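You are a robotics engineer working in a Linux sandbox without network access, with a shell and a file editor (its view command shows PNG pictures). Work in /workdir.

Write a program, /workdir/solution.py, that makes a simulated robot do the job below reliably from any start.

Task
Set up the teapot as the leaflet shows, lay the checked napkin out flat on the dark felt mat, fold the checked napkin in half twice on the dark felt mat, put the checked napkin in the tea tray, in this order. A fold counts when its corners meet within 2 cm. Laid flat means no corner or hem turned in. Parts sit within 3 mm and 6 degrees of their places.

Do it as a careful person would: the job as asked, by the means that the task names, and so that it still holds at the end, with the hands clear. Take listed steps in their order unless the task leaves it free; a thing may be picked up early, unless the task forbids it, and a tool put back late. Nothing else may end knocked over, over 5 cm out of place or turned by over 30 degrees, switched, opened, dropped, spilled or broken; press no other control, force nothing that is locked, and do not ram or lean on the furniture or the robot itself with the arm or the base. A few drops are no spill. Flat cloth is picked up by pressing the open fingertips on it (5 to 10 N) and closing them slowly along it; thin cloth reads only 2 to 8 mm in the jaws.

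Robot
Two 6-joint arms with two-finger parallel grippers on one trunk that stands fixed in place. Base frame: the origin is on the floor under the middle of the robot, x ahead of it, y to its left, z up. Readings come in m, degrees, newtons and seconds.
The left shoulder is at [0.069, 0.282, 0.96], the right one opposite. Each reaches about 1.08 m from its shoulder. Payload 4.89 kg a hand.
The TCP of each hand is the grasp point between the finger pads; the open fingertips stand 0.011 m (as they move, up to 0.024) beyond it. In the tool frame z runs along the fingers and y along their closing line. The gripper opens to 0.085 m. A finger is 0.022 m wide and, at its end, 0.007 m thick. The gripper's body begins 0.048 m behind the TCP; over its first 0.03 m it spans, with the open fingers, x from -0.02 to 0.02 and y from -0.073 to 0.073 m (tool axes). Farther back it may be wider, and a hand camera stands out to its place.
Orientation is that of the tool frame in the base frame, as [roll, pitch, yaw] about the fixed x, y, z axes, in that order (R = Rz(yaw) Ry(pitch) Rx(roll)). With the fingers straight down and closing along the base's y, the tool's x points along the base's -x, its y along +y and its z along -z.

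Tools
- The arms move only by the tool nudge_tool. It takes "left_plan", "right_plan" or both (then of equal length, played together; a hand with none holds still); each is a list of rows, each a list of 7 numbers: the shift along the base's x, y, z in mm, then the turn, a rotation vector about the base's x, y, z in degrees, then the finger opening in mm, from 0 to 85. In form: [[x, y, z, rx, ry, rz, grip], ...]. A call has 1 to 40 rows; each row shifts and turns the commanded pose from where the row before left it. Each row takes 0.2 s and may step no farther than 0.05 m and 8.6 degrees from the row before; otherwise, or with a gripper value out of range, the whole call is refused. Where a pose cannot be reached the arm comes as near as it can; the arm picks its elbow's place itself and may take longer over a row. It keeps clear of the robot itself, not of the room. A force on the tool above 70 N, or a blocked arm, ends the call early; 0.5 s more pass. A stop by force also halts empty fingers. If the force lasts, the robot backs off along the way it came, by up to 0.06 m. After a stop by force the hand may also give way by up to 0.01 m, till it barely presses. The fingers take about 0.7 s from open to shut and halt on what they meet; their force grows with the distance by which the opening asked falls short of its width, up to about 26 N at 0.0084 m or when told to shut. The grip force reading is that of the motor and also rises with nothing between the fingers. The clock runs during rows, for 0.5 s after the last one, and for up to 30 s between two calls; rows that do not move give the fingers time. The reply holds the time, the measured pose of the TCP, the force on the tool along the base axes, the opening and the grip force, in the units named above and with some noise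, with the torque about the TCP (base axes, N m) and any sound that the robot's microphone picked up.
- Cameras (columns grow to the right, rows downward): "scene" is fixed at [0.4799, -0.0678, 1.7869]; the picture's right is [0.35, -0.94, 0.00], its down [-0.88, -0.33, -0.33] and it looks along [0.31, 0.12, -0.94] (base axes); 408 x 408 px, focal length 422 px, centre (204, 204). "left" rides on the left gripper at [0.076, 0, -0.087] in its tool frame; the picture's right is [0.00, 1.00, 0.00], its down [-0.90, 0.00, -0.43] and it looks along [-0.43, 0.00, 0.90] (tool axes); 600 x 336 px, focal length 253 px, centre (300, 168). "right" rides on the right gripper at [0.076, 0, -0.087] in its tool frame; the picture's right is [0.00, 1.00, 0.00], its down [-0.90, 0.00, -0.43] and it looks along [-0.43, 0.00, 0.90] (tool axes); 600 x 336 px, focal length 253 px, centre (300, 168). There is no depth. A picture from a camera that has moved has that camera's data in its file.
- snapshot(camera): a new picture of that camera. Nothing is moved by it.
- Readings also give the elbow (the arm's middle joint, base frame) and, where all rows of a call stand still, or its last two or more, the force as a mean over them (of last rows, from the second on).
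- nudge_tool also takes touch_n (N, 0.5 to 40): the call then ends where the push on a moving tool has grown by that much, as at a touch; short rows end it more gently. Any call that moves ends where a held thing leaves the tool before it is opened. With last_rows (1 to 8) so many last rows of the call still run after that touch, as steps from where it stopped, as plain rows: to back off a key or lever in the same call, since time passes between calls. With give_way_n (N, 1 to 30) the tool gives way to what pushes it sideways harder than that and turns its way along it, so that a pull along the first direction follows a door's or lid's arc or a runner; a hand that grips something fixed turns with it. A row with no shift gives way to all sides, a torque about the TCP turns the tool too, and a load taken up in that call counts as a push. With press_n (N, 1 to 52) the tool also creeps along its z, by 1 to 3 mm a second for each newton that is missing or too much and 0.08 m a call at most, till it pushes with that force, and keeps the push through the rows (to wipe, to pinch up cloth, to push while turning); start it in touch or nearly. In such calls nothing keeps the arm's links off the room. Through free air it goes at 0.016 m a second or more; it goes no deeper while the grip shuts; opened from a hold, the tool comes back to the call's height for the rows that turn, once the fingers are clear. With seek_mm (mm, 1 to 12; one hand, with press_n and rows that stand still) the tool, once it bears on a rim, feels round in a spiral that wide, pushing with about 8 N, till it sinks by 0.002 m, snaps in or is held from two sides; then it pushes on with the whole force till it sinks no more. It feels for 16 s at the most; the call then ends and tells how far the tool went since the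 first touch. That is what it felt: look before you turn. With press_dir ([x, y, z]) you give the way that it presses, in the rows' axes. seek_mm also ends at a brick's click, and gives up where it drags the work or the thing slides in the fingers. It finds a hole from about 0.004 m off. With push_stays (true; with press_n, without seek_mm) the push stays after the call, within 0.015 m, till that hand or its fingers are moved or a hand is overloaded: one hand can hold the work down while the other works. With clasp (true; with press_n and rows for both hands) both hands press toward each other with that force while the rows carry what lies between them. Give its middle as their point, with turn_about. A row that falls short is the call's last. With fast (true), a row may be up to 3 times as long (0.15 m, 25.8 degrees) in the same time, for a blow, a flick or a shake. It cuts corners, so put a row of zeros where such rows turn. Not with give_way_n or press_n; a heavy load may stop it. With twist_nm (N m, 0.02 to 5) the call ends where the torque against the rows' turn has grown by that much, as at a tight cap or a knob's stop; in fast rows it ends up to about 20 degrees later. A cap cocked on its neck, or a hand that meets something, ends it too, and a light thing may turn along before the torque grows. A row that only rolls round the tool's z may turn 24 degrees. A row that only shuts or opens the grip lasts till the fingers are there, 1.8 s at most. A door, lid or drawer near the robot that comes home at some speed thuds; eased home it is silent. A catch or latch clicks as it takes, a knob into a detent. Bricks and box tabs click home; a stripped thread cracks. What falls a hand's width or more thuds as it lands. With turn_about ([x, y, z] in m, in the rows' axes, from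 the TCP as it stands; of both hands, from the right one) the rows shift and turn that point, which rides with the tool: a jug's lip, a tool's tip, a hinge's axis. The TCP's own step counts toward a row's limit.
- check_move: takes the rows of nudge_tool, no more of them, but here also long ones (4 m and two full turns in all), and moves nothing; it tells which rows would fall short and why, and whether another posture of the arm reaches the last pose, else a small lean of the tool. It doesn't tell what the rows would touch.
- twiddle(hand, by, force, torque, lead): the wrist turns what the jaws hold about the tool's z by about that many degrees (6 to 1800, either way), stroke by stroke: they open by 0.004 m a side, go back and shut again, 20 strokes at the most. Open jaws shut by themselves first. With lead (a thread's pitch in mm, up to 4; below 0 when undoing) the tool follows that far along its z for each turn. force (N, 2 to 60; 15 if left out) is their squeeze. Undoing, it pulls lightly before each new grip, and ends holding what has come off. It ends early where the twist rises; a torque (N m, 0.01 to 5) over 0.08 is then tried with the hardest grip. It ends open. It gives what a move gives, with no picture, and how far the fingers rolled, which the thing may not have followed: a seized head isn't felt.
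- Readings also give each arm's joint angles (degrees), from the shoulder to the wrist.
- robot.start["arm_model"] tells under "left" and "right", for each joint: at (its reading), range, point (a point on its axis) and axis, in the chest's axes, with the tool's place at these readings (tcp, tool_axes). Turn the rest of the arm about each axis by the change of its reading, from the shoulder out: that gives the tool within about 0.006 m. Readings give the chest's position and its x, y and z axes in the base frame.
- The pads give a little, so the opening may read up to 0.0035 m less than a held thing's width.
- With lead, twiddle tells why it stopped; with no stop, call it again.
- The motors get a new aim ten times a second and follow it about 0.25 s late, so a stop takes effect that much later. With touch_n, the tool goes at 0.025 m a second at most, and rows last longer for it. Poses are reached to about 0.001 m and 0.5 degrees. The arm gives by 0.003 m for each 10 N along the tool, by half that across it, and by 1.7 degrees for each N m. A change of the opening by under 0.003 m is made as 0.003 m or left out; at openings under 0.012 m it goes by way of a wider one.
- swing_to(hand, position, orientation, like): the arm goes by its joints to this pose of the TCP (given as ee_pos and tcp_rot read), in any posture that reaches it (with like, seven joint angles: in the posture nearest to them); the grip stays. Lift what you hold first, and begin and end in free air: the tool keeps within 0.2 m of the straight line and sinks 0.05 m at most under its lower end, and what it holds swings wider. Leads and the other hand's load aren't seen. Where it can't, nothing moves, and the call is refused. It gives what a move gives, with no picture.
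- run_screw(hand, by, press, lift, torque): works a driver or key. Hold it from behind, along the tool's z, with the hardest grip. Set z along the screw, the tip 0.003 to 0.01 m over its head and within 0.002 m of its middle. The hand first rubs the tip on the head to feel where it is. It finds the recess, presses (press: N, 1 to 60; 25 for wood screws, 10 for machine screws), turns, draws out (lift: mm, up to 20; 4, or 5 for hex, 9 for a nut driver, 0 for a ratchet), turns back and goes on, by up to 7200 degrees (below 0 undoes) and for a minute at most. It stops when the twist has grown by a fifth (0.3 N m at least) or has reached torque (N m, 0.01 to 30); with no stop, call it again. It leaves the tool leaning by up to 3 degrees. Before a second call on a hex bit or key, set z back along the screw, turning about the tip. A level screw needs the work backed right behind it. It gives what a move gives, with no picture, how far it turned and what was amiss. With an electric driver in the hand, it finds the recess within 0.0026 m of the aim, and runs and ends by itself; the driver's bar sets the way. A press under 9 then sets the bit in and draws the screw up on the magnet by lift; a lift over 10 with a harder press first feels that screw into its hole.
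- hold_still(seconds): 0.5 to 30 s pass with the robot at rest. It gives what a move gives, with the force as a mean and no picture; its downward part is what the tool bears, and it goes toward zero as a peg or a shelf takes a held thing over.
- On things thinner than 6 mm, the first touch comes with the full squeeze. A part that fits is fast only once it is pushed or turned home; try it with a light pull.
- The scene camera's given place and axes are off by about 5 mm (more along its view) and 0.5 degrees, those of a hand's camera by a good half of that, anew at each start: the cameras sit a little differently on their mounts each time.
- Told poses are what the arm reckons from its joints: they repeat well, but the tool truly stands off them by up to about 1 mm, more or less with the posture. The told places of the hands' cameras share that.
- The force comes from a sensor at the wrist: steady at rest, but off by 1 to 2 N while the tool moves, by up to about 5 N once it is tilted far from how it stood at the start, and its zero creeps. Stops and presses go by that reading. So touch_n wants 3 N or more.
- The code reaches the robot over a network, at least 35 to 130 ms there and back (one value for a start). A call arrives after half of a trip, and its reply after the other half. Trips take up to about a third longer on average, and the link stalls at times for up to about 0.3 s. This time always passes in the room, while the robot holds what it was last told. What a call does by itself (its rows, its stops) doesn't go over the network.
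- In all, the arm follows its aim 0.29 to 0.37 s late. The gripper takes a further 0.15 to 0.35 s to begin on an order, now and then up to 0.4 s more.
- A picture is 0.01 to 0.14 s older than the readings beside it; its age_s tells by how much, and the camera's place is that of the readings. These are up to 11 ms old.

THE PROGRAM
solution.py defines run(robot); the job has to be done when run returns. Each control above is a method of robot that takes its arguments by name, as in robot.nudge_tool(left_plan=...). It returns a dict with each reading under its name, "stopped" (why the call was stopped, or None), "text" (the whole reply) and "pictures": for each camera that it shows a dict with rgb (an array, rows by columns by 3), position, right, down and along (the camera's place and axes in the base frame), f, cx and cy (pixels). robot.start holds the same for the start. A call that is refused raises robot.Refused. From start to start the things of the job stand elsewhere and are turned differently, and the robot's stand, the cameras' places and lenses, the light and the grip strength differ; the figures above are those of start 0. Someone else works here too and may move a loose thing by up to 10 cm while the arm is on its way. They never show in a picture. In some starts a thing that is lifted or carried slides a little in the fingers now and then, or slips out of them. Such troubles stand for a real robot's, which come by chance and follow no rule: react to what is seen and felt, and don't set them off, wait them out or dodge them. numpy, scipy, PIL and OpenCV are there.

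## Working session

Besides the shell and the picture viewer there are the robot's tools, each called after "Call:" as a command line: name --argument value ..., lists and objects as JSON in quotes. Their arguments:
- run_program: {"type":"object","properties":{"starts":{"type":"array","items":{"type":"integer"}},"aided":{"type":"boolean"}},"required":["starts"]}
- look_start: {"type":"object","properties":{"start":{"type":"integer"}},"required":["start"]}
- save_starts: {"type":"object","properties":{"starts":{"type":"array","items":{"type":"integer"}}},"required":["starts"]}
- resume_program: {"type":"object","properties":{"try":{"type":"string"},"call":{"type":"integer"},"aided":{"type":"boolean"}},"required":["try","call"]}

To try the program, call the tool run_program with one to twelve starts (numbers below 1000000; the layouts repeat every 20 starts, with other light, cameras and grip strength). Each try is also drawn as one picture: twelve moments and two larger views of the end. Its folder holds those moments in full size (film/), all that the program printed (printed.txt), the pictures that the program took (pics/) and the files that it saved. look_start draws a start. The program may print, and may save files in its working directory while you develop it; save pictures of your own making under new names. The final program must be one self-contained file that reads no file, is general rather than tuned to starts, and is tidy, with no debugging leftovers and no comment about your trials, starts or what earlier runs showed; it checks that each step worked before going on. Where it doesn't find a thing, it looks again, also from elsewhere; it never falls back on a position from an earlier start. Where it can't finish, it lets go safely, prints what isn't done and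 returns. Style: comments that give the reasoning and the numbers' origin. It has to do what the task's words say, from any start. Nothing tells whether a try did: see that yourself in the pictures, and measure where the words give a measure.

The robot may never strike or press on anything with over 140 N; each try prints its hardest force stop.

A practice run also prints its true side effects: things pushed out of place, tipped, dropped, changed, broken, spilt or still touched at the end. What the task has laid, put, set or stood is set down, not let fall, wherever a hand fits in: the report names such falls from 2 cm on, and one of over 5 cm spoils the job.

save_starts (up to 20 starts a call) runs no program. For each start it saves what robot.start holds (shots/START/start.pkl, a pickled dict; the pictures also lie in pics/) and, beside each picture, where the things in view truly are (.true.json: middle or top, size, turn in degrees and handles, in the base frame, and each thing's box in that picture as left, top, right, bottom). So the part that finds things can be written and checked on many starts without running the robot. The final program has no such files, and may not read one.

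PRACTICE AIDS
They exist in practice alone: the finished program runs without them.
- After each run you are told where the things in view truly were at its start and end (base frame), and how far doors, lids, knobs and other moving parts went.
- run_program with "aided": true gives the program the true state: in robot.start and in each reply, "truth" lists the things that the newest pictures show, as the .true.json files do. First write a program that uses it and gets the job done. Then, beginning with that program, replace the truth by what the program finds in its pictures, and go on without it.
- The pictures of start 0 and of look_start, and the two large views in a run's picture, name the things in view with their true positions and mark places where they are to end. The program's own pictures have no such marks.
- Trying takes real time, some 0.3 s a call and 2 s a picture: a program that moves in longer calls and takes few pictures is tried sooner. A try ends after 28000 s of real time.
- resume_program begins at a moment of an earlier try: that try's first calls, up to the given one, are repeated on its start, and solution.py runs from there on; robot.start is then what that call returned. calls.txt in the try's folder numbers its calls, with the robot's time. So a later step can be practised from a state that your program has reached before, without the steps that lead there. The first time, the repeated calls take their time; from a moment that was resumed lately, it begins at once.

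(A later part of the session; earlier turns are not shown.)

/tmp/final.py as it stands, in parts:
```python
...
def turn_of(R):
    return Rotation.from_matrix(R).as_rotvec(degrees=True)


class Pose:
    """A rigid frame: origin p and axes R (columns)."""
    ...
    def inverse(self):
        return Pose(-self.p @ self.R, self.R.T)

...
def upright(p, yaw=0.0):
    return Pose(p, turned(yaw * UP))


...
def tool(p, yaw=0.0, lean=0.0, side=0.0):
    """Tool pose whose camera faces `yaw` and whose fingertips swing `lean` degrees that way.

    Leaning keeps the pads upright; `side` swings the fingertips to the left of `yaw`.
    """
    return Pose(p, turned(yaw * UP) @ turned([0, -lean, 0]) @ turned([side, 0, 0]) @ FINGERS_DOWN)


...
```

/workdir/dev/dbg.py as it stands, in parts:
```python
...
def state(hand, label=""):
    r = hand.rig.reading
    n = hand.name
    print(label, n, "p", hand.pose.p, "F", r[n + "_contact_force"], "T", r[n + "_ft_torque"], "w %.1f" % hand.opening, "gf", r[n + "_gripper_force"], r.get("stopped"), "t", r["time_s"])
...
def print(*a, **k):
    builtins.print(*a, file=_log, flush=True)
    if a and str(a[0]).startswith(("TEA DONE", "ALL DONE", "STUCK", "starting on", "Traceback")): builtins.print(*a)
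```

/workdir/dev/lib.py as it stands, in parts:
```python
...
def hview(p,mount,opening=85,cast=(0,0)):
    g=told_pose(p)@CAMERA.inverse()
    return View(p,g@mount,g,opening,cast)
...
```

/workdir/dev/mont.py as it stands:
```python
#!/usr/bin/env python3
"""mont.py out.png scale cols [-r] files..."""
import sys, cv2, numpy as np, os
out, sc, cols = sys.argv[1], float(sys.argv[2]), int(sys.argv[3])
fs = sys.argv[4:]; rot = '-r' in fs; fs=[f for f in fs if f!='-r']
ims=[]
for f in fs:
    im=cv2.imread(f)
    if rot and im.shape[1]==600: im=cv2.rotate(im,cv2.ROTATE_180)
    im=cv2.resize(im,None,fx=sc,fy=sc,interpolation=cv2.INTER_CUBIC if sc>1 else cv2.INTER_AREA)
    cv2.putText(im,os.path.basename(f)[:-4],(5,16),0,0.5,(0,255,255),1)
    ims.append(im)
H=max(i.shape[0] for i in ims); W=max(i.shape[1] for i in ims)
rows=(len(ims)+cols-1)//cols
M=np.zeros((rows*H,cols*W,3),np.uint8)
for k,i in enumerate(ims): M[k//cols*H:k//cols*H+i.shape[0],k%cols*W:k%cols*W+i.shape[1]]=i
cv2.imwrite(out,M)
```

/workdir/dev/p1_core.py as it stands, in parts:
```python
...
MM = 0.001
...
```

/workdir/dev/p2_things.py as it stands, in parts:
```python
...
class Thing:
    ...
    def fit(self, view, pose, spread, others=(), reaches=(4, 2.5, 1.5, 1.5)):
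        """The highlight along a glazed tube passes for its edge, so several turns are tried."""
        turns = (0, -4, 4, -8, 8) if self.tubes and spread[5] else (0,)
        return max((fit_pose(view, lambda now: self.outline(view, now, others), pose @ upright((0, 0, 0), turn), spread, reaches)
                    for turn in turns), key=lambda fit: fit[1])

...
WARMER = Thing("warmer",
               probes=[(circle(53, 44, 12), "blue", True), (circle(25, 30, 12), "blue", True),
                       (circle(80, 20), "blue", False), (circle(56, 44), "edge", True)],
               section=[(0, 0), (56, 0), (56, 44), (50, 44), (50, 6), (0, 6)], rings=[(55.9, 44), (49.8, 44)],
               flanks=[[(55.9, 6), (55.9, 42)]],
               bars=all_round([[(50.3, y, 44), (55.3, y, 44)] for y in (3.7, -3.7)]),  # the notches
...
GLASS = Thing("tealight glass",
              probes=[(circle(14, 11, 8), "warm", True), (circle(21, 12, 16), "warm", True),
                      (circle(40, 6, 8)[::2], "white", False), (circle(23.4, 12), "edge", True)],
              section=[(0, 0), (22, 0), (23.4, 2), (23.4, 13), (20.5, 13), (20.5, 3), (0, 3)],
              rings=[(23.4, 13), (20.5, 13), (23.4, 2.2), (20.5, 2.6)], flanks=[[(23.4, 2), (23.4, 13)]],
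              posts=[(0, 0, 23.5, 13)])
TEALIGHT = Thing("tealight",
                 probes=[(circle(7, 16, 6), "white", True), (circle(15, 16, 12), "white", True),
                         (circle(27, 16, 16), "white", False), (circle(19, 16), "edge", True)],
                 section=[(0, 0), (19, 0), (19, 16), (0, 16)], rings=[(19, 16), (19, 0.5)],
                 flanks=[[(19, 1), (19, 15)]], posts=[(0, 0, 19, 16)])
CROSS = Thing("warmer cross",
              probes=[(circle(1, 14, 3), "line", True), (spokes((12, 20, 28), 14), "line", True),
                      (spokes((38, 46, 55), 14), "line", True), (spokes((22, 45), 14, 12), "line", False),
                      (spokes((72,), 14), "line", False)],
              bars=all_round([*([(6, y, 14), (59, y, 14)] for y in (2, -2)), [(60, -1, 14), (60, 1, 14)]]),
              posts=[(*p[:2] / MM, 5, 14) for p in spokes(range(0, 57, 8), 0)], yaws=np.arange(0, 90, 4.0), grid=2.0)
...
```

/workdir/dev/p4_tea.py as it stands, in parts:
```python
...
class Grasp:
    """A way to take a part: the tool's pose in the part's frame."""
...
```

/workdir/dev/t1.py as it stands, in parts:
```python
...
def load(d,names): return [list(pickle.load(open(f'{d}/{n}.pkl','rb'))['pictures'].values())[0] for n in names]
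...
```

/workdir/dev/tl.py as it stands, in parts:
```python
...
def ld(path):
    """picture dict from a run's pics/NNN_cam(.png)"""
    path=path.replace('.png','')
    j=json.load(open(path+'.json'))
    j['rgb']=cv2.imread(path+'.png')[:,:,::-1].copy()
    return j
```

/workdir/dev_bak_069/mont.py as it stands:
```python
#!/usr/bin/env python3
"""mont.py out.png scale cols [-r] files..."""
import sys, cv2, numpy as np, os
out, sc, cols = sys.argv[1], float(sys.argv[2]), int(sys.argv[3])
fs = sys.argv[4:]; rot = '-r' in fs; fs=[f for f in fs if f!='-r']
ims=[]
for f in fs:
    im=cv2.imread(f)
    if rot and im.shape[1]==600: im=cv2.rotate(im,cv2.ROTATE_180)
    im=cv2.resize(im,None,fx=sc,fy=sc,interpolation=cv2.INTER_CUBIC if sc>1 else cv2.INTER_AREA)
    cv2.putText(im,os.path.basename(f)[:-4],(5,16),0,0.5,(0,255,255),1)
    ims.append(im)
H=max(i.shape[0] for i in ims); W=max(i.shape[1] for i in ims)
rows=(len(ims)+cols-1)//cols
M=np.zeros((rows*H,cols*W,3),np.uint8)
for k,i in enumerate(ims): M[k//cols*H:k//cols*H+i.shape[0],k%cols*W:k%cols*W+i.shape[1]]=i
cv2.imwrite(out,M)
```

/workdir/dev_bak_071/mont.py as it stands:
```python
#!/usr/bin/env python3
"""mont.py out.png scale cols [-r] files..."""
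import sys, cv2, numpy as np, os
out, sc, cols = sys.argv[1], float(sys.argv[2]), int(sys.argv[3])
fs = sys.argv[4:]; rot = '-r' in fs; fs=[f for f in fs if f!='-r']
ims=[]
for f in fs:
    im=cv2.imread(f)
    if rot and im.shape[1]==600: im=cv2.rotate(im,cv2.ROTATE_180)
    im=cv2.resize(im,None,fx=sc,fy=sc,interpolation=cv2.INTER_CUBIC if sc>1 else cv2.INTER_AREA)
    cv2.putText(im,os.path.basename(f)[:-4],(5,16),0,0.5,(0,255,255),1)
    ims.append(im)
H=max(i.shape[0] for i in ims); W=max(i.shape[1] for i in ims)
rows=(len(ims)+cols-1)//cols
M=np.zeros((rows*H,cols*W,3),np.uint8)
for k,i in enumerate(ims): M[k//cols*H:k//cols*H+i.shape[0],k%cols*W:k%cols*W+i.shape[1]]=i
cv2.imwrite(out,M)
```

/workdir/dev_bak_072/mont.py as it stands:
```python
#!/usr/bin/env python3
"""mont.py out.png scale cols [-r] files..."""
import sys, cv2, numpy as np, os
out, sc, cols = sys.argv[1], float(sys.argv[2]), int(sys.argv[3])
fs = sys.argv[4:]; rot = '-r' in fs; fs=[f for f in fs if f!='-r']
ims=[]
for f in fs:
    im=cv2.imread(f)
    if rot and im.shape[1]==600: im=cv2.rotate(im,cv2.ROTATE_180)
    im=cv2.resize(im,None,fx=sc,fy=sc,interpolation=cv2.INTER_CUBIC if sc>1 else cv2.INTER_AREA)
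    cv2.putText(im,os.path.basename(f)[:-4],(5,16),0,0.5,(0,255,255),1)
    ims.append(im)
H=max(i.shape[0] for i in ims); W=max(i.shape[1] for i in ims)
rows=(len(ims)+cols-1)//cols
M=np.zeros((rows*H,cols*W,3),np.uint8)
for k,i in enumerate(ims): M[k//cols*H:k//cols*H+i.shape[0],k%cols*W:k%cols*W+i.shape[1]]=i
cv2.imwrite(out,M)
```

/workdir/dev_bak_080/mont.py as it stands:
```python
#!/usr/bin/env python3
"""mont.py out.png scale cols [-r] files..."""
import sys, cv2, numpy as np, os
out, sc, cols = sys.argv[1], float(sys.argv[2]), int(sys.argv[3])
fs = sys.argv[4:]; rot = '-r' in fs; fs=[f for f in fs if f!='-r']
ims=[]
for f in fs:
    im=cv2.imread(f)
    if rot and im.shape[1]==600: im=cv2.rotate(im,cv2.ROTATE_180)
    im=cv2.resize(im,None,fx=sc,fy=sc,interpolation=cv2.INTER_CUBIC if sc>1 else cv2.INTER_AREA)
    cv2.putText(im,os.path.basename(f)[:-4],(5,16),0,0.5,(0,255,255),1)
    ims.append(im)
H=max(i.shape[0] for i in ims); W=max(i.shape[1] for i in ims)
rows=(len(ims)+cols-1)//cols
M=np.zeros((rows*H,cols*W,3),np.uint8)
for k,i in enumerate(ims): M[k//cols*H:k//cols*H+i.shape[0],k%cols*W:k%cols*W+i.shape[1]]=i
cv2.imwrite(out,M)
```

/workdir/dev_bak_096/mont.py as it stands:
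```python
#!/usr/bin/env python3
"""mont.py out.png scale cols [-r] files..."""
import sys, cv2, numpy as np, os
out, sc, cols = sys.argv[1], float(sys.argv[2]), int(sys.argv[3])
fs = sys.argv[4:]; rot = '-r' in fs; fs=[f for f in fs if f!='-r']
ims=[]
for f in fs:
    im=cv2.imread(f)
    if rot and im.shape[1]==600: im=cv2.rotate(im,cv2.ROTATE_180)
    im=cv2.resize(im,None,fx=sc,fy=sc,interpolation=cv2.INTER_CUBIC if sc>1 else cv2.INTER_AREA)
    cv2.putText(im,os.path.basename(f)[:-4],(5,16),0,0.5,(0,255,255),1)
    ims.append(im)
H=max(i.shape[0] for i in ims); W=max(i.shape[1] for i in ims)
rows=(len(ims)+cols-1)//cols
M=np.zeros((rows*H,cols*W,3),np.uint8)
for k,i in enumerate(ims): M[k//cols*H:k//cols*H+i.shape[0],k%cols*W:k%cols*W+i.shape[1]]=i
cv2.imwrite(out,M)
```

```bash
cd /workdir/runs/096_start114/pics && python /workdir/dev/mont.py /workdir/v/a.png 0.8 3 084_right.png 094_right.png 098_right.png 106_right.png 114_right.png 120_right.png 130_right.png 139_right.png 142_right.png; cd /workdir/runs; for d in 082_* 096_*; do echo "$d $(grep -A2 -m1 '^take warmer cross' $d/log.txt | cut -d' ' -f4- | tr '\n' ' ' | tr -s ' ' | cut -c1-190)"; done
```

```text
082_start100 right 25.429 0 3.8 None [0.2168 0.249 0.133 ] [-0.0548 0.7452 -0.3024] 1.0 [ 0.7103 0.593 -0.3324] [1.2466 1.114 0.2397] 0.882 
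082_start101 right 41.554 0 3.8 None [ 0.0291 0.0918 -0.114 ] [ 0.1232 -0.12 -0.3679] 0.96 [ 0.3066 -0.0165 0.0796] [0.0355 0.3609 0.1476] 0.96 
082_start102 right 34.815 0 4.0 None [-0.0535 0.105 -0.0351] [ 0.1037 -0.0848 0.3746] 0.947 [ 0.3421 -0.0209 0.1132] [ 0.0737 0.4179 -0.3804] 0.974 
082_start103 right 15.497 0 3.9 None [-0.0117 0.2104 -0.4311] [ 0.2717 -0.1709 -0.3804] 0.971 [ 0.4733 -0.0738 -0.2114] [ 0.0801 0.6247 -0.0161] 1.0 
082_start104 right -12.176 0 4.0 None [ 0.0475 0.0281 -0.0852] [-0.2234 0.0905 0.0899] 1.0 [0.264 0.0545 0.1549] [-0.0202 0.4932 0.0704] 0.92 
082_start105 right -0.742 0 3.8 None [ 0.2359 -0.1292 0.0621] [-0.1902 0.0402 -0.5249] 1.0 [ 0.7056 -0.0567 0.7432] -0.626 0.374 1.0 
082_start106 right -2.336 0 4.0 None [ 0.1335 0.0763 -0.1054] [ 0.0507 -0.0927 -0.5916] 1.0 [ 0.5452 -0.0654 0.1263] [0.2146 0.7241 0.0652] 0.964 
082_start107 right 23.512 0 4.1 None [0.2996 0.1398 0.2108] [-0.1156 0.1813 -0.396 ] 1.0 [ 0.2303 -0.0426 0.1241] [-0.1229 0.5433 0.1867] 0.968 
082_start108 right -0.133 0 4.0 None [0.2974 0.0072 0.1865] [-0.1605 0.4042 -0.2092] 0.946 [ 0.5019 -0.0313 0.204 ] [-0.1315 0.5893 -0.0752] 0.941 
082_start109 right 8.663 0 3.9 None [ 0.0512 0.0478 -0.1173] [ 0.0779 -0.1518 -0.5875] 1.0 [ 0.3736 -0.0806 0.1862] [0.0464 0.6638 0.0937] 0.947 
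082_start110 right 35.63 0 4.0 None [0.202 0.4487 0.0154] [-0.1763 0.6504 0.0145] 1.0 [ 0.2883 -0.1055 0.3536] [-0.1175 0.6993 0.1319] 0.974 
082_start111 right 73.374 0 3.9 None [-0.271 0.0514 -0.2021] [ 0.2762 0.0584 -0.1186] 1.0 [0.1733 0.112 0.0741] [-0.1113 0.2585 0.2857] 0.96 
096_start112 right 58.907 0 3.8 None [-0.17 -0.488 -1.4832] [ 0.4456 -0.9641 -0.386 ] 0.943 [ 0.4001 -0.188 0.4292] [-0.3694 0.6278 -0.0467] 0.875 
096_start113 right 36.545 0 4.1 None [0.0643 0.1714 0.0251] [-0.1414 0.1246 0.1239] 0.88 [ 0.4569 -0.0696 0.1433] [ 0.0446 0.6278 -0.1939] 0.96 
096_start114 right -16.129 0 4.0 None [-0.4629 0.2798 0.0123] [-0.2166 -0.3363 0.0638] 1.0 [-4.6698 0.8081 -2.7762] [-0.6506 0.4797 1.1354] 0.909 
096_start115 right 8.938 0 4.0 None [ 0.1797 0.1041 -0.0915] [-0.0405 -0.052 -0.3837] 1.0 [0.2715 0.1494 0.0991] [-0.0676 0.3751 0.3355] 0.96 
096_start116 right 53.168 0 4.1 None [ 0.0427 0.0784 -0.0089] [ 0.0461 0.3194 -0.2814] 1.0 [0.664 0.1 0.2703] [-0.0272 1.0385 0.0898] 0.857 
096_start117 right 4.563 0 3.9 None [ 0.1625 -0.1658 -0.1004] [ 0.1018 -0.0651 -0.4942] 0.96 [-0.0081 -0.0828 0.0098] [ 0.0377 0.0218 -0.0464] 0.92 
096_start118 right -2.593 0 4.0 None [ 0.2562 -0.0763 0.0375] [ 0.0678 0.2279 -0.2071] 0.96 [0.2056 0.2677 0.1926] [-0.0727 0.4979 0.4335] 1.0 
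096_start119 right 75.081 0 4.0 None [-0.0354 -0.2166 -0.1445] [ 0.4887 -0.1958 -0.3217] 1.0 [0.4283 0.059 0.2512] [0.0884 0.8098 0.2187] 0.974 
096_start122 right 34.685 0 4.0 None [0.1765 0.206 0.0448] [-0.2278 0.1704 -0.0813] 0.92 [ 0.6622 -0.0415 0.743 ] 34.153 0.296 1.0 
096_start124 right -12.353 0 4.1 None [ 0.4699 -0.08 0.1289] [ 0.1083 0.583 -0.1317] 0.96 [-0.0349 -0.0225 0.0693] [0.0001 0.0993 0.0236] 0.96 
096_start126 right -2.338 0 4.0 None [-0.2058 -0.1632 -0.4409] [-0.3983 -0.5851 -0.5652] 1.0 [ 0.391 -0.0172 0.2275] [0.0755 0.7056 0.0823] 0.96 
096_start129 right 8.928 0 3.9 None [-0.1075 -0.2505 -0.1236] [ 0.1953 -0.3361 -0.574 ] 1.0 [ 0.7936 -0.0065 0.4441] [0.0359 1.4611 0.1264] 0.96 
```

View /workdir/v/a.png

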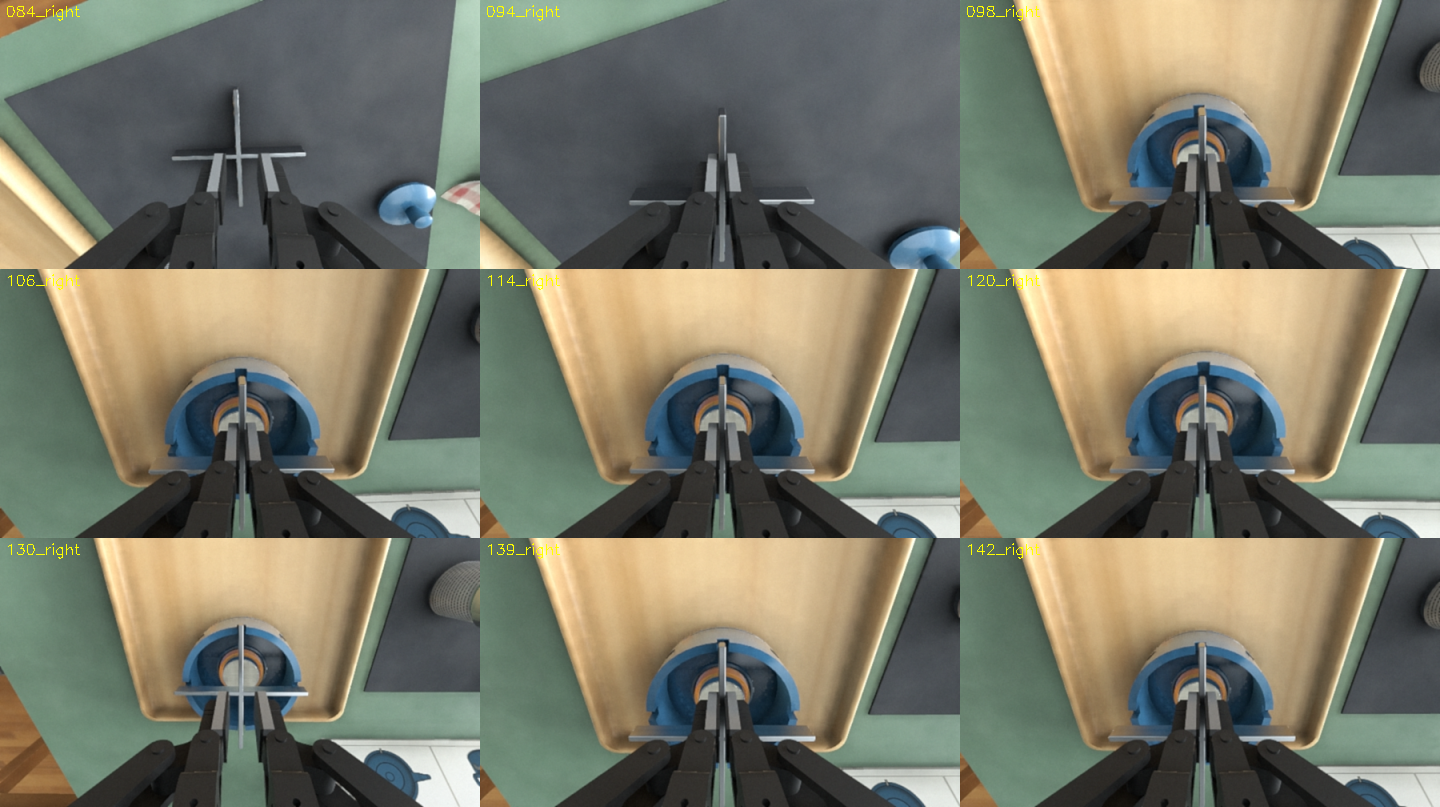

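```bash
cd /workdir/dev && cat > f18.py <<'EOF'
from off import *
import lib,pickle; lib.note=lambda *a:None
run='096_start114'
d=pickle.load(open(f'/workdir/runs/{run}/state.pkl','rb'))
p,R,cast,_,_=d['hands']['right']; mount=Pose(p,R)
place={t:Pose(*d['place'][t.name]) for t in (WARMER,GLASS,TEALIGHT)}
def V(n): return hview(ld(f'/workdir/runs/{run}/pics/{n}_right.png'),mount,4.0,cast)
v=V('094'); g=Grasp(CROSS,upright((0.7568,-0.0839,0.7429),73.871),-16.129,0)
sp=(2,2,2,3,3,3)
pose,sh=CROSS.fit(v,v.gripper@g.tool.inverse(),sp,[]); held=v.gripper.inverse()@pose; print(sh)
for n in '098 106 114 120 139 142 150 158 165 172 179 187 209 212 220 227'.split():
    v=V(n); p0=v.gripper@held
    pose,sh=CROSS.fit(v,p0,sp,list(place.items())); print(n,(pose.p-p0.p)/MM,turn_of(pose.R@p0.R.T),round(sh,2))
EOF
python f18.py
```

```text
1.0
098 [-0.0354  0.114   0.0871] [-0.0423  0.1695  0.1218] 0.84
106 [ 0.0143 -0.1084  0.3232] [-0.6808  0.0078 -0.1468] 0.87
114 [ 0.2452 -0.076   0.1031] [ 0.0367  0.398  -0.1547] 0.88
120 [ 0.5351 -0.0299  0.2698] [ 0.0745  0.9137 -0.1173] 0.88
139 [-0.001  -0.0689  0.0433] [-0.1941 -0.1397 -0.2098] 0.57
142 [-0.0009 -0.0898  0.0154] [-0.1543 -0.1596 -0.2637] 0.57
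150 [-0.0027 -0.1974 -0.0188] [ 0.0403 -0.1364 -0.3592] 0.48
158 [ 0.0056  0.1003 -0.1482] [ 0.1429 -0.1527 -0.0762] 0.41
165 [ 0.0115  0.0118 -0.3125] [ 0.6697 -0.08   -0.173 ] 0.45
172 [ 0.0146 -0.0267 -0.3032] [ 0.5381 -0.166  -0.2053] 0.43
179 [ 0.011   0.0824 -0.2432] [ 0.3411 -0.1359 -0.0302] 0.39
187 [ 0.0189  0.0009 -0.3416] [ 0.5258 -0.2429 -0.1946] 0.5
209 [ 0.0009 -0.0351  0.0813] [-0.084   0.0567 -0.053 ] 0.55
212 [0.2545 0.1111 0.0525] [-0.0614  0.2766  0.0279] 0.48
220 [-0.9503  0.34   -0.8926] [ 0.9539 -1.4452  0.013 ] 0.97
227 [-0.9743  0.2182 -0.8819] [ 1.2969 -1.2738 -0.0524] 0.97
```

```bash
cd /workdir/dev; ls; wc -l p*.py head.txt; cat p4_tea.py
```

```text
base0.py
brief.py
c1.py
c10.py
c11.py
c12.py
c13.py
c14.py
c15.py
c16.py
c17.py
c18.py
c19.py
c2.py
c20.py
c21.py
c22.py
c23.py
c24.py
c25.py
c26.py
c27.py
c28.py
c29.py
c3.py
c30.py
c31.py
c32.py
c33.py
c34.py
c35.py
c36.py
c37.py
c38.py
c39.py
c4.py
c40.py
c41.py
c42.py
c43.py
c44.py
c45.py
c5.py
c6.py
c7.py
c8.py
c9.py
cal0.py
cal1.py
cv.py
cx.py
cy.py
dbg.py
e1.py
e10.py
e11.py
e12.py
e13.py
e14.py
e15.py
e2.py
e3.py
e4.py
e5.py
e6.py
e7.py
e8.py
e9.py
f10.py
f11.py
f12.py
f13.py
f14.py
f15.py
f16.py
f17.py
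f18.py
f2.py
f2x.py
f3.py
f4.py
f5.py
f6.py
f7.py
f8.py
f9.py
final.py
fing.py
fing2.py
g1.py
head.txt
kin.py
last.sh
lib.py
log.sh
looks.sh
m1.py
m2.py
meas.py
meas2.py
mk.sh
mont.py
mount0.pkl
nipx.py
off.py
p1_core.py
p2_things.py
p3_table.py
p4_tea.py
p5_sheet.py
p6_napkin.py
p7_run.py
par0.pkl
q1.py
q2.py
q3.py
q4.py
q5.py
q6.py
quarters.pkl
res.sh
segs.pkl
show.sh
side.py
t.sh
t1.py
t10.py
t11.py
t2.py
t20.py
t21.py
t22.py
t3.py
t4.py
t5.py
t6.py
t7.py
t8.py
t9.py
tl.py
tri.py
u1.py
u2.py
u3.py
u4.py
u5.py
u6.py
u7.py
u8.py
z1.py
   496 p1_core.py
   232 p2_things.py
   210 p3_table.py
   350 p4_tea.py
   198 p5_sheet.py
   665 p6_napkin.py
    27 p7_run.py
     9 head.txt
  2187 total


# ---------------------------------------------------------------- setting up the teapot

class Step:
    """One panel of the leaflet. Lengths in mm.

    on, seat: what the part goes on and how far above that its foot ends; entry: how far above
    the seat it first meets an edge; width: what the jaws read on it; tips: how far above its
    foot the lowest corner of the fingertips goes; lean: the most that the tool may lean at the
    seat; turns: the turns against the warmer that are right, if it is not round; drift: how much
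    farther from the robot it ends, once let go, than it hung.
    """

    def __init__(self, on, seat, entry, width, tips, lean, turns=None, drift=0.0):
        self.on, self.seat, self.entry, self.width = on, seat * MM, entry * MM, width
        self.tips, self.lean, self.turns, self.drift = tips * MM, lean, turns, drift * MM


STEPS = {GLASS: Step(WARMER, seat=6, entry=3, width=46.8, tips=4.5, lean=20),
         TEALIGHT: Step(GLASS, seat=3, entry=10, width=38, tips=8, lean=20),
         CROSS: Step(WARMER, seat=35.5, entry=8.5, width=4, tips=3, lean=25, turns=(0, 90, 180, 270)),
         POT: Step(WARMER, seat=49.5, entry=0.5, width=6.5, tips=70.5, lean=15, turns=(-90,), drift=-0.7),
         INFUSER: Step(POT, seat=25.5, entry=50.5, width=55, tips=49.5, lean=25, drift=0.5),
         LID: Step(INFUSER, seat=53, entry=7, width=17, tips=16.5, lean=25, drift=0.8)}
PLAY = 16.0        # the jaws open this much wider than the part, mm
LOOK = 55 * MM     # a picture from this far back shows the whole part clear of the fingers
CARRY = 10 * MM    # how high things are carried where the way is free


class Grasp:
    """A way to take a part: the tool's pose in the part's frame."""

    def __init__(self, thing, pose, yaw, lean, side=0):
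        step = STEPS[thing]
        self.thing, self.yaw, self.lean, self.side = thing, yaw, lean, side
        point = (step.tips + 11 * MM * abs(np.sin(np.radians(lean))) * (thing is not POT)) * UP
        if thing is CROSS:  # by one arm, clear of the two that cross it
            point = point - 22 * MM * toward(yaw) * (-1 if lean < 0 else 1)
        if thing is POT:  # the belly is wider than the jaws, so by the rim, one finger inside
            point = point + 26.3 * MM * side * toward(yaw + 90)
        level = upright(pose.p, pose.yaw)
        self.tool = level.inverse() @ tips_at(pose.p + point, step.width, yaw, lean)

    def at(self, pose):
        return upright(pose.p, pose.yaw) @ self.tool

    def again(self, pose, planned):
        """The same grasp on the part as it was measured from close by."""
        turn = wrap(pose.yaw - planned.yaw, 90) if self.thing is CROSS else 0
        return Grasp(self.thing, pose, self.yaw + turn, self.lean, self.side)


def backed(pose, distance=LOOK):
    return pose.moved(-distance * pose.R[:, 2])


def about(pose):
    """The pose and those near it where a part may have caught on an edge."""
    return [pose.moved(shift) for shift in shifts_within(4.5, 4.5, 9, step=1.5) if shift[2] > -4 * MM]


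def outline_points(thing):
    """Points round a thing's foot, for carrying it clear of others."""
    return np.concatenate([circle(r / MM, 0, 12 if r > 15 * MM else 4) + (x, y, 0) for x, y, r, _ in thing.posts])


class TeaSet:
    """Builds the set up in the leaflet's order. Only the right arm reaches the warmer."""

    def __init__(self, table):
        self.table, self.rig, self.place = table, table.rig, table.place
        self.seated = [WARMER]

    def set_up(self):
        self.measure_warmer()
        for thing in PARTS:
            for _ in range(10):  # a part takes one move, or up to three with relays; the rest are second tries
                if self.move(*self.approach(thing)):
                    self.seated.append(thing)
                    break
            else:
                raise Stuck(f"the {thing.name} is not in its place")
        self.table.park()

    def overlook(self, point, aside=0):
        """The right hand's picture of what lies under `point`, from the robot's side."""
        hand = self.rig.right
        yaw = heading(point - hand.base) + aside
        hand.set_grip(OPEN)
        self.table.travel(hand, reachable(hand, (backed(tips_at(point - 0.02 * toward(yaw), OPEN, yaw, lean), 0.04)
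                                                 for lean in (10, 15, 20, 25))))
        return hand.view()

    def measure_warmer(self):
        if WARMER not in self.place:
            self.table.search(WARMER)
        rough = self.place[WARMER]
        for aside in (0, 25, -25):
            view = self.overlook(rough.p + 0.05 * UP, aside)
            found = self.table.measure(WARMER, view, rough.p, 0.03)
            if found:
                # The notches, found by trying them all round, say how the cross and the spout lie.
                points, tangents = segments(WARMER.bars, 3)
                turns = [upright(found.p, yaw) for yaw in np.arange(-45, 45, 1.0)]
                scores = [view.edge_strength(*view.normals(turn.out(points)[None], tangents @ turn.R.T), 0.7).mean()
                          for turn in turns]
                self.place[WARMER] = WARMER.fit(view, turns[int(np.argmax(scores))], (2, 2, 2, 0, 0, 1), reaches=(2, 1.5, 1.5))[0]
                note("warmer", self.place[WARMER].p, self.place[WARMER].yaw, np.sort(scores)[[-1, -8]])
                return
        raise Stuck("the warmer is not to be made out")

    def seat(self, thing, turn=0.0):
        step = STEPS[thing]
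        return upright(self.place[step.on].p + step.seat * UP, self.place[WARMER].yaw + turn)

    def sits(self, thing, pose):
        """Within 2 mm and 4 degrees, which leaves 1 mm and 2 degrees for the error of measuring; the
        pot has to be nearer, as the parts that go into it may still push it a little.
        Heights are measured less well, but a part that has caught on an edge stands 3 mm higher or more."""
        seat, turns = self.seat(thing), STEPS[thing].turns
        askew = min(abs(wrap(pose.yaw - seat.yaw - turn)) for turn in turns) if turns else 0
        note("sits", thing.name, (pose.p - seat.p) / MM, askew, pose.tilt)
        return apart(pose.p, seat.p) < (1.5 if thing is POT else 2) * MM and -4 * MM < pose.p[2] - seat.p[2] < 2.5 * MM \
            and max(askew, pose.tilt) < 4

    # -- planning

    def grasps(self, thing, hand, without=None):
        """The grasps that this hand reaches with room to spare, the best first."""
        pose = self.place[thing]
        step, azimuth = STEPS[thing], heading(pose.p - hand.base)
        yaws = wrap(pose.yaw + np.arange(0, 360, 90)) if thing is CROSS else wrap(azimuth + np.arange(-150, 151, 15))
        points = gripper_points(step.width + PLAY)
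        skip = [thing, without] + [other for other in self.seated if other is not WARMER or thing not in (GLASS, TEALIGHT)]
        posts, ground = self.table.posts(skip), self.table.ground(pose.p, hand)
        found = []
        for yaw, lean, side in itertools.product(yaws, range(0, 41, 5), (1, -1) if thing is POT else (0,)):
            # Leaning only serves the reach, so it is always away from the robot.
            lean *= 1 if abs(wrap(yaw - azimuth)) <= 90 else -1
            grasp = Grasp(thing, pose, yaw, lean, side)
            goal = grasp.at(pose)
            if hand.reaches(goal, goal.raised(0.02), backed(goal)) and abs(lean) <= (30 if thing is POT else 40):
                room = min(self.table.clearance(tool_pose.out(points), posts) for tool_pose in (goal, backed(goal, LOOK / 2)))
                if room > 3 * MM and goal.out(points[-27:])[:, 2].min() > ground + 10 * MM:
                    found.append((abs(lean) / 10 + abs(wrap(yaw - azimuth)) / 60 + 3 * ramp(room, 20 * MM, 0), grasp))
        return [grasp for _, grasp in sorted(found, key=lambda pair: pair[0])]

    def way_in(self, grasp):
        """The part's pose in its seat with which the right arm gets it there in this grasp, or None."""
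        hand, thing = self.rig.right, grasp.thing
        step = STEPS[thing]
        if abs(grasp.lean) > step.lean:
            return None
        turns = step.turns
        if turns is None:
            ahead = heading(self.seat(thing).p - hand.base) - yaw_and_swing(grasp.tool)[0] - self.place[WARMER].yaw
            turns = [ahead] if grasp.lean >= 0 else [ahead + 150, ahead - 150]
        for turn in turns:
            goal = grasp.at(self.seat(thing, turn))
            if hand.reaches(goal, goal.raised(step.entry + 0.01), goal.raised(0.035), spare=8 * MM):
                return self.seat(thing, turn)
        return None

    def relay(self, thing, wanted):
        """(hand, grasp, place): the shortest move of a part to a free place on the mat that `wanted` likes."""
        pose, posts, points = self.place[thing], self.table.posts([thing]), gripper_points(STEPS[thing].width + PLAY)
        options = [(hand, grasp) for hand in self.rig.hands for grasp in self.grasps(thing, hand)[:4]]
        steps = np.arange(-0.12, 0.121, 0.02)
        spots = [self.place[MAT].out((x, y, 0)) for x in steps for y in steps]
        for spot in sorted(spots, key=lambda spot: apart(spot, pose.p)) if options else ():
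            for turn in (0, 45, -45) if thing is POT else (0,):
                goal = upright(spot, pose.yaw + turn)
                if self.table.clearance(goal.out(outline_points(thing)), posts) < 20 * MM or not wanted(goal):
                    continue
                for hand, grasp in sorted(options, key=lambda option: abs(option[1].lean)):
                    goal = upright(at(spot, self.table.level[hand]), goal.yaw)
                    held = grasp.at(goal)
                    if hand.reaches(held, backed(held)) and self.table.clearance(held.out(points), posts) > 10 * MM:
                        return hand, grasp, goal
        return None

    def plan(self, thing):
        """The next move for this part: into its seat, else nearer, else a neighbour out of the way."""
        pose, right = self.place[thing], self.rig.right
        for grasp in self.grasps(thing, right):
            seat = self.way_in(grasp)
            if seat:
                return right, grasp, seat
        move = self.relay(thing, lambda goal: apart(goal.p, right.base) < 0.87 and apart(goal.p, pose.p) > 0.03)
        others = [other for other in PARTS if other is not thing and other in self.place and other not in self.seated]
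        for other in sorted(others, key=lambda other: apart(self.place[other].p, pose.p))[:2]:
            if move:
                break
            points = gripper_points(STEPS[thing].width + PLAY)
            needs = [grasp.at(pose).out(points) for hand in self.rig.hands for grasp in self.grasps(thing, hand, other)[:6]]
            move = self.relay(other, lambda goal: any(self.table.clearance(need, other.posts_at(goal)) > 15 * MM
                                                      for need in needs))
        if not move:
            raise Stuck(f"no hand gets at the {thing.name}")
        return move

    # -- doing

    def find_loose(self):
        """Finds the parts that are still to go in anew: someone may have moved them."""
        self.table.park()
        view = self.table.scene()
        for thing in PARTS:
            if thing not in self.seated and not self.on_warmer(thing) and not self.table.spot(thing, view):
                self.place.pop(thing, None)

    def on_warmer(self, thing):
        return thing in self.place and apart(self.place[thing].p, self.place[WARMER].p) < 0.04

    def approach(self, thing):
        """Plans the next move and brings the hand to where it sees the part lie as planned."""
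        for attempt in range(8):
            if not self.on_warmer(thing) and (attempt == 0 or thing not in self.place):
                self.find_loose()
            if thing not in self.place:
                self.table.search(thing)
            hand, grasp, goal = self.plan(thing)
            part, planned = grasp.thing, self.place[grasp.thing]
            self.table.park(*(other for other in self.rig.hands if other is not hand))
            hand.set_grip(STEPS[part].width + PLAY)
            self.table.travel(hand, backed(grasp.at(planned)))
            view = hand.view()
            if self.on_warmer(part):
                pose = self.table.refit(part, view, about(planned))
            else:
                pose = self.table.measure(part, view, planned.p, 0.025, self.table.ground(planned.p, hand))
            if pose is None:
                del self.place[part]
                self.place.pop(thing, None)
                continue
            self.place[part] = pose
            turn = wrap(pose.yaw - planned.yaw, 90 if part is CROSS else 360) * part.turns
            if apart(pose.p, planned.p) < 10 * MM and abs(turn) < 10:
                return hand, grasp.again(pose, planned), goal
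        raise Stuck(f"the {thing.name} is not to be found")

    def holds(self, hand, thing):
        """The pads give by up to 3.5 mm; empty jaws go on to 9 mm under the width, or shut."""
        width = STEPS[thing].width
        return max(width - 5, 1.5) < hand.opening < width + 4

    def let_go(self, hand, thing):
        hand.set_grip(STEPS[thing].width + 12)
        hand.go(backed(hand.pose, 0.02), speed=0.05)
        hand.go(backed(hand.pose, LOOK - 0.02), speed=0.1, rest=1)

    def in_hand(self, view, thing, held):
        """The part's pose in the tool frame; it shifts as the jaws close, and may slide or swing later.
        The jaws hide so much of the cross that it looks the same swung by 20 degrees. The pot
        hangs by one side of its rim, so it can also sag sideways."""
        swings = (0,) if thing is CROSS else (0, -5, 5, -10, 10, -15, 15, -20, 20)
        sags = (0, -3, 3, -6, 6, -9, 9) if thing is POT else (0,)
        grip = Pose((0, 0, tip_reach(view.opening) - 4 * MM))
        pose = self.table.refit(thing, view, [view.gripper @ grip @ Pose(shift, turned((sag, swing, 0))) @ grip.inverse() @ held
                                              for sag in sags for swing in swings for shift in shifts_within(9, 0, 9, step=1.5)])
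        return held if pose is None else view.gripper.inverse() @ pose

    def follow(self, view, thing, pose):
        """The warmer and the pot stand loose. Measures the upper one anew, past the part that is
        held at `pose`, and lets what sits on it shift along."""
        base = POT if POT in self.seated else WARMER
        old, spread = self.place[base], (2, 2, 0, 0, 0, 2 * (CROSS not in self.seated))  # the cross hides the notches
        others = [(other, self.place[other]) for other in self.seated if other is not base] + [(thing, pose)]
        poses = [upright(old.p + shift, old.yaw + turn * spread[5])
                 for turn in (0, -2, 2, -4, 4) for shift in shifts_within(15, 15, 0, step=1.5)]
        new, share = base.seek(view, poses, spread, others)
        if share < 0.55:
            for far, _ in base.candidates(view, old.p - 0.12, old.p + 0.12, old.p[2], 1):
                new, share = base.seek(view, [near.moved(far.p - old.p) for near in poses], spread, others)
        note("follow", base.name, (new.p - old.p) / MM, new.yaw - old.yaw, share)
        noise = (2 if thing is LID else 0.8) * MM  # the infuser's rim blurs the pot's
        if share > 0.55 and (apart(new.p, old.p) > noise or abs(wrap(new.yaw - old.yaw)) > 0.6):
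            for other in self.seated[self.seated.index(base):]:
                self.place[other] = new @ upright(old.p, old.yaw).inverse() @ self.place[other]

    def move(self, hand, grasp, goal):
        """Takes a part and puts it at `goal`. Tells whether it then sits in its seat."""
        thing, step = grasp.thing, STEPS[grasp.thing]
        into_seat = apart(goal.p, self.place[WARMER].p) < 0.02
        start = grasp.at(self.place[thing])
        hand.go(backed(start, 0.02), speed=0.1)
        hand.settle(backed(start, 0.02), within=0.5 * MM)
        if not hand.go(start, touch_n=5):
            hand.set_grip(step.width - 9)  # 9 mm short gives the full squeeze
        note("take", thing.name, hand.name, grasp.yaw, grasp.lean, hand.opening, self.rig.reading["stopped"])
        if not self.holds(hand, thing):
            self.let_go(hand, thing)
            return False

        # A steep grip on the pot's rim does not last, so on the mat the pot only skims the felt.
        lift = 3 * MM if thing is POT and not into_seat else CARRY
        hand.go(start.raised(lift), speed=0.04, rest=1)
        held = self.in_hand(hand.view(), thing, grasp.tool.inverse())
        over = grasp.at(goal).raised(lift)
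        self.table.travel(hand, over, held.out(outline_points(thing)), skip=[thing], land=not into_seat)
        if self.holds(hand, thing):
            if into_seat:
                held = self.insert(hand, thing, held, goal.yaw - self.place[WARMER].yaw)
            else:
                hand.go(over.raised(-lift - 3 * MM), speed=0.01, touch_n=4)
        arrived = self.holds(hand, thing)
        last = hand.pose @ held
        self.let_go(hand, thing)
        if arrived and not into_seat:
            self.place[thing] = upright(last.p, last.yaw)
            return False
        pose = self.on_seat(hand, thing, upright(last.p, last.yaw) if arrived else goal) if apart(last.p, goal.p) < 0.03 else None
        if pose is None:
            del self.place[thing]
            return False
        self.place[thing] = pose
        return into_seat and self.sits(thing, pose)

    def on_seat(self, hand, thing, near):
        """Measures a part that has just been let go at about this pose; None if it is not there."""
        if thing is POT:  # end on, as the hand sees it, spout and handle look much alike
            return self.table.measure(thing, self.overlook(near.p + 0.085 * UP), near.p, 0.03)
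        view = hand.view()
        return self.table.refit(thing, view, about(near)) or self.table.measure(thing, view, near.p, 0.03)

    def insert(self, hand, thing, held, turn):
        """Lowers the held part into its seat; where it meets an edge it tries a little to each side.
        Returns the part's pose in the tool frame."""
        step, gaps = STEPS[thing], {}
        for aside in (0, 0), (0, 0), (1.2, 0), (-1.2, 0), (0, 1.2), (0, -1.2), None:
            view = hand.view()
            held = self.in_hand(view, thing, held)
            self.follow(view, thing, view.gripper @ held)
            seat = self.seat(thing, turn).moved(at(aside or min(gaps, key=gaps.get), 0) * MM)
            seat = seat.moved(-step.drift * unit(at(seat.p - hand.base, 0)))
            # A part that has swung in the jaws is held level as far as the arm reaches; its seat does the rest.
            swing = turn_of(hand.pose.R @ held.R @ upright(seat.p, (hand.pose @ held).yaw).R.T)
            goals = [Pose(seat.p, turned(share * swing) @ seat.R) @ held.inverse() for share in (0, 0.25, 0.5, 0.75, 1)]
            goal = max(goals, key=lambda goal: min(hand.slack(goal), hand.slack(goal.raised(step.entry)), 4 * MM))
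            above = goal.raised(step.entry + 4 * MM)
            hand.go(above.raised(max(0, hand.pose.p[2] - above.p[2])), above, speed=0.04)
            hand.settle(above)
            hand.go(goal.raised(-3 * MM), speed=0.01, touch_n=4)
            gaps[aside] = hand.pose.p[2] - goal.p[2]
            note("insert", thing.name, "gap", gaps[aside] / MM, "tilt", (hand.pose @ held).tilt, "slack", hand.slack(above))
            # Heights are known to about 2 mm. The pot has no edge to meet.
            if gaps[aside] < np.clip(step.entry / 2, 2 * MM, 4.3 * MM) or thing is POT or not aside or not self.holds(hand, thing):
                return held
            hand.go(above, speed=0.03, rest=1)
```

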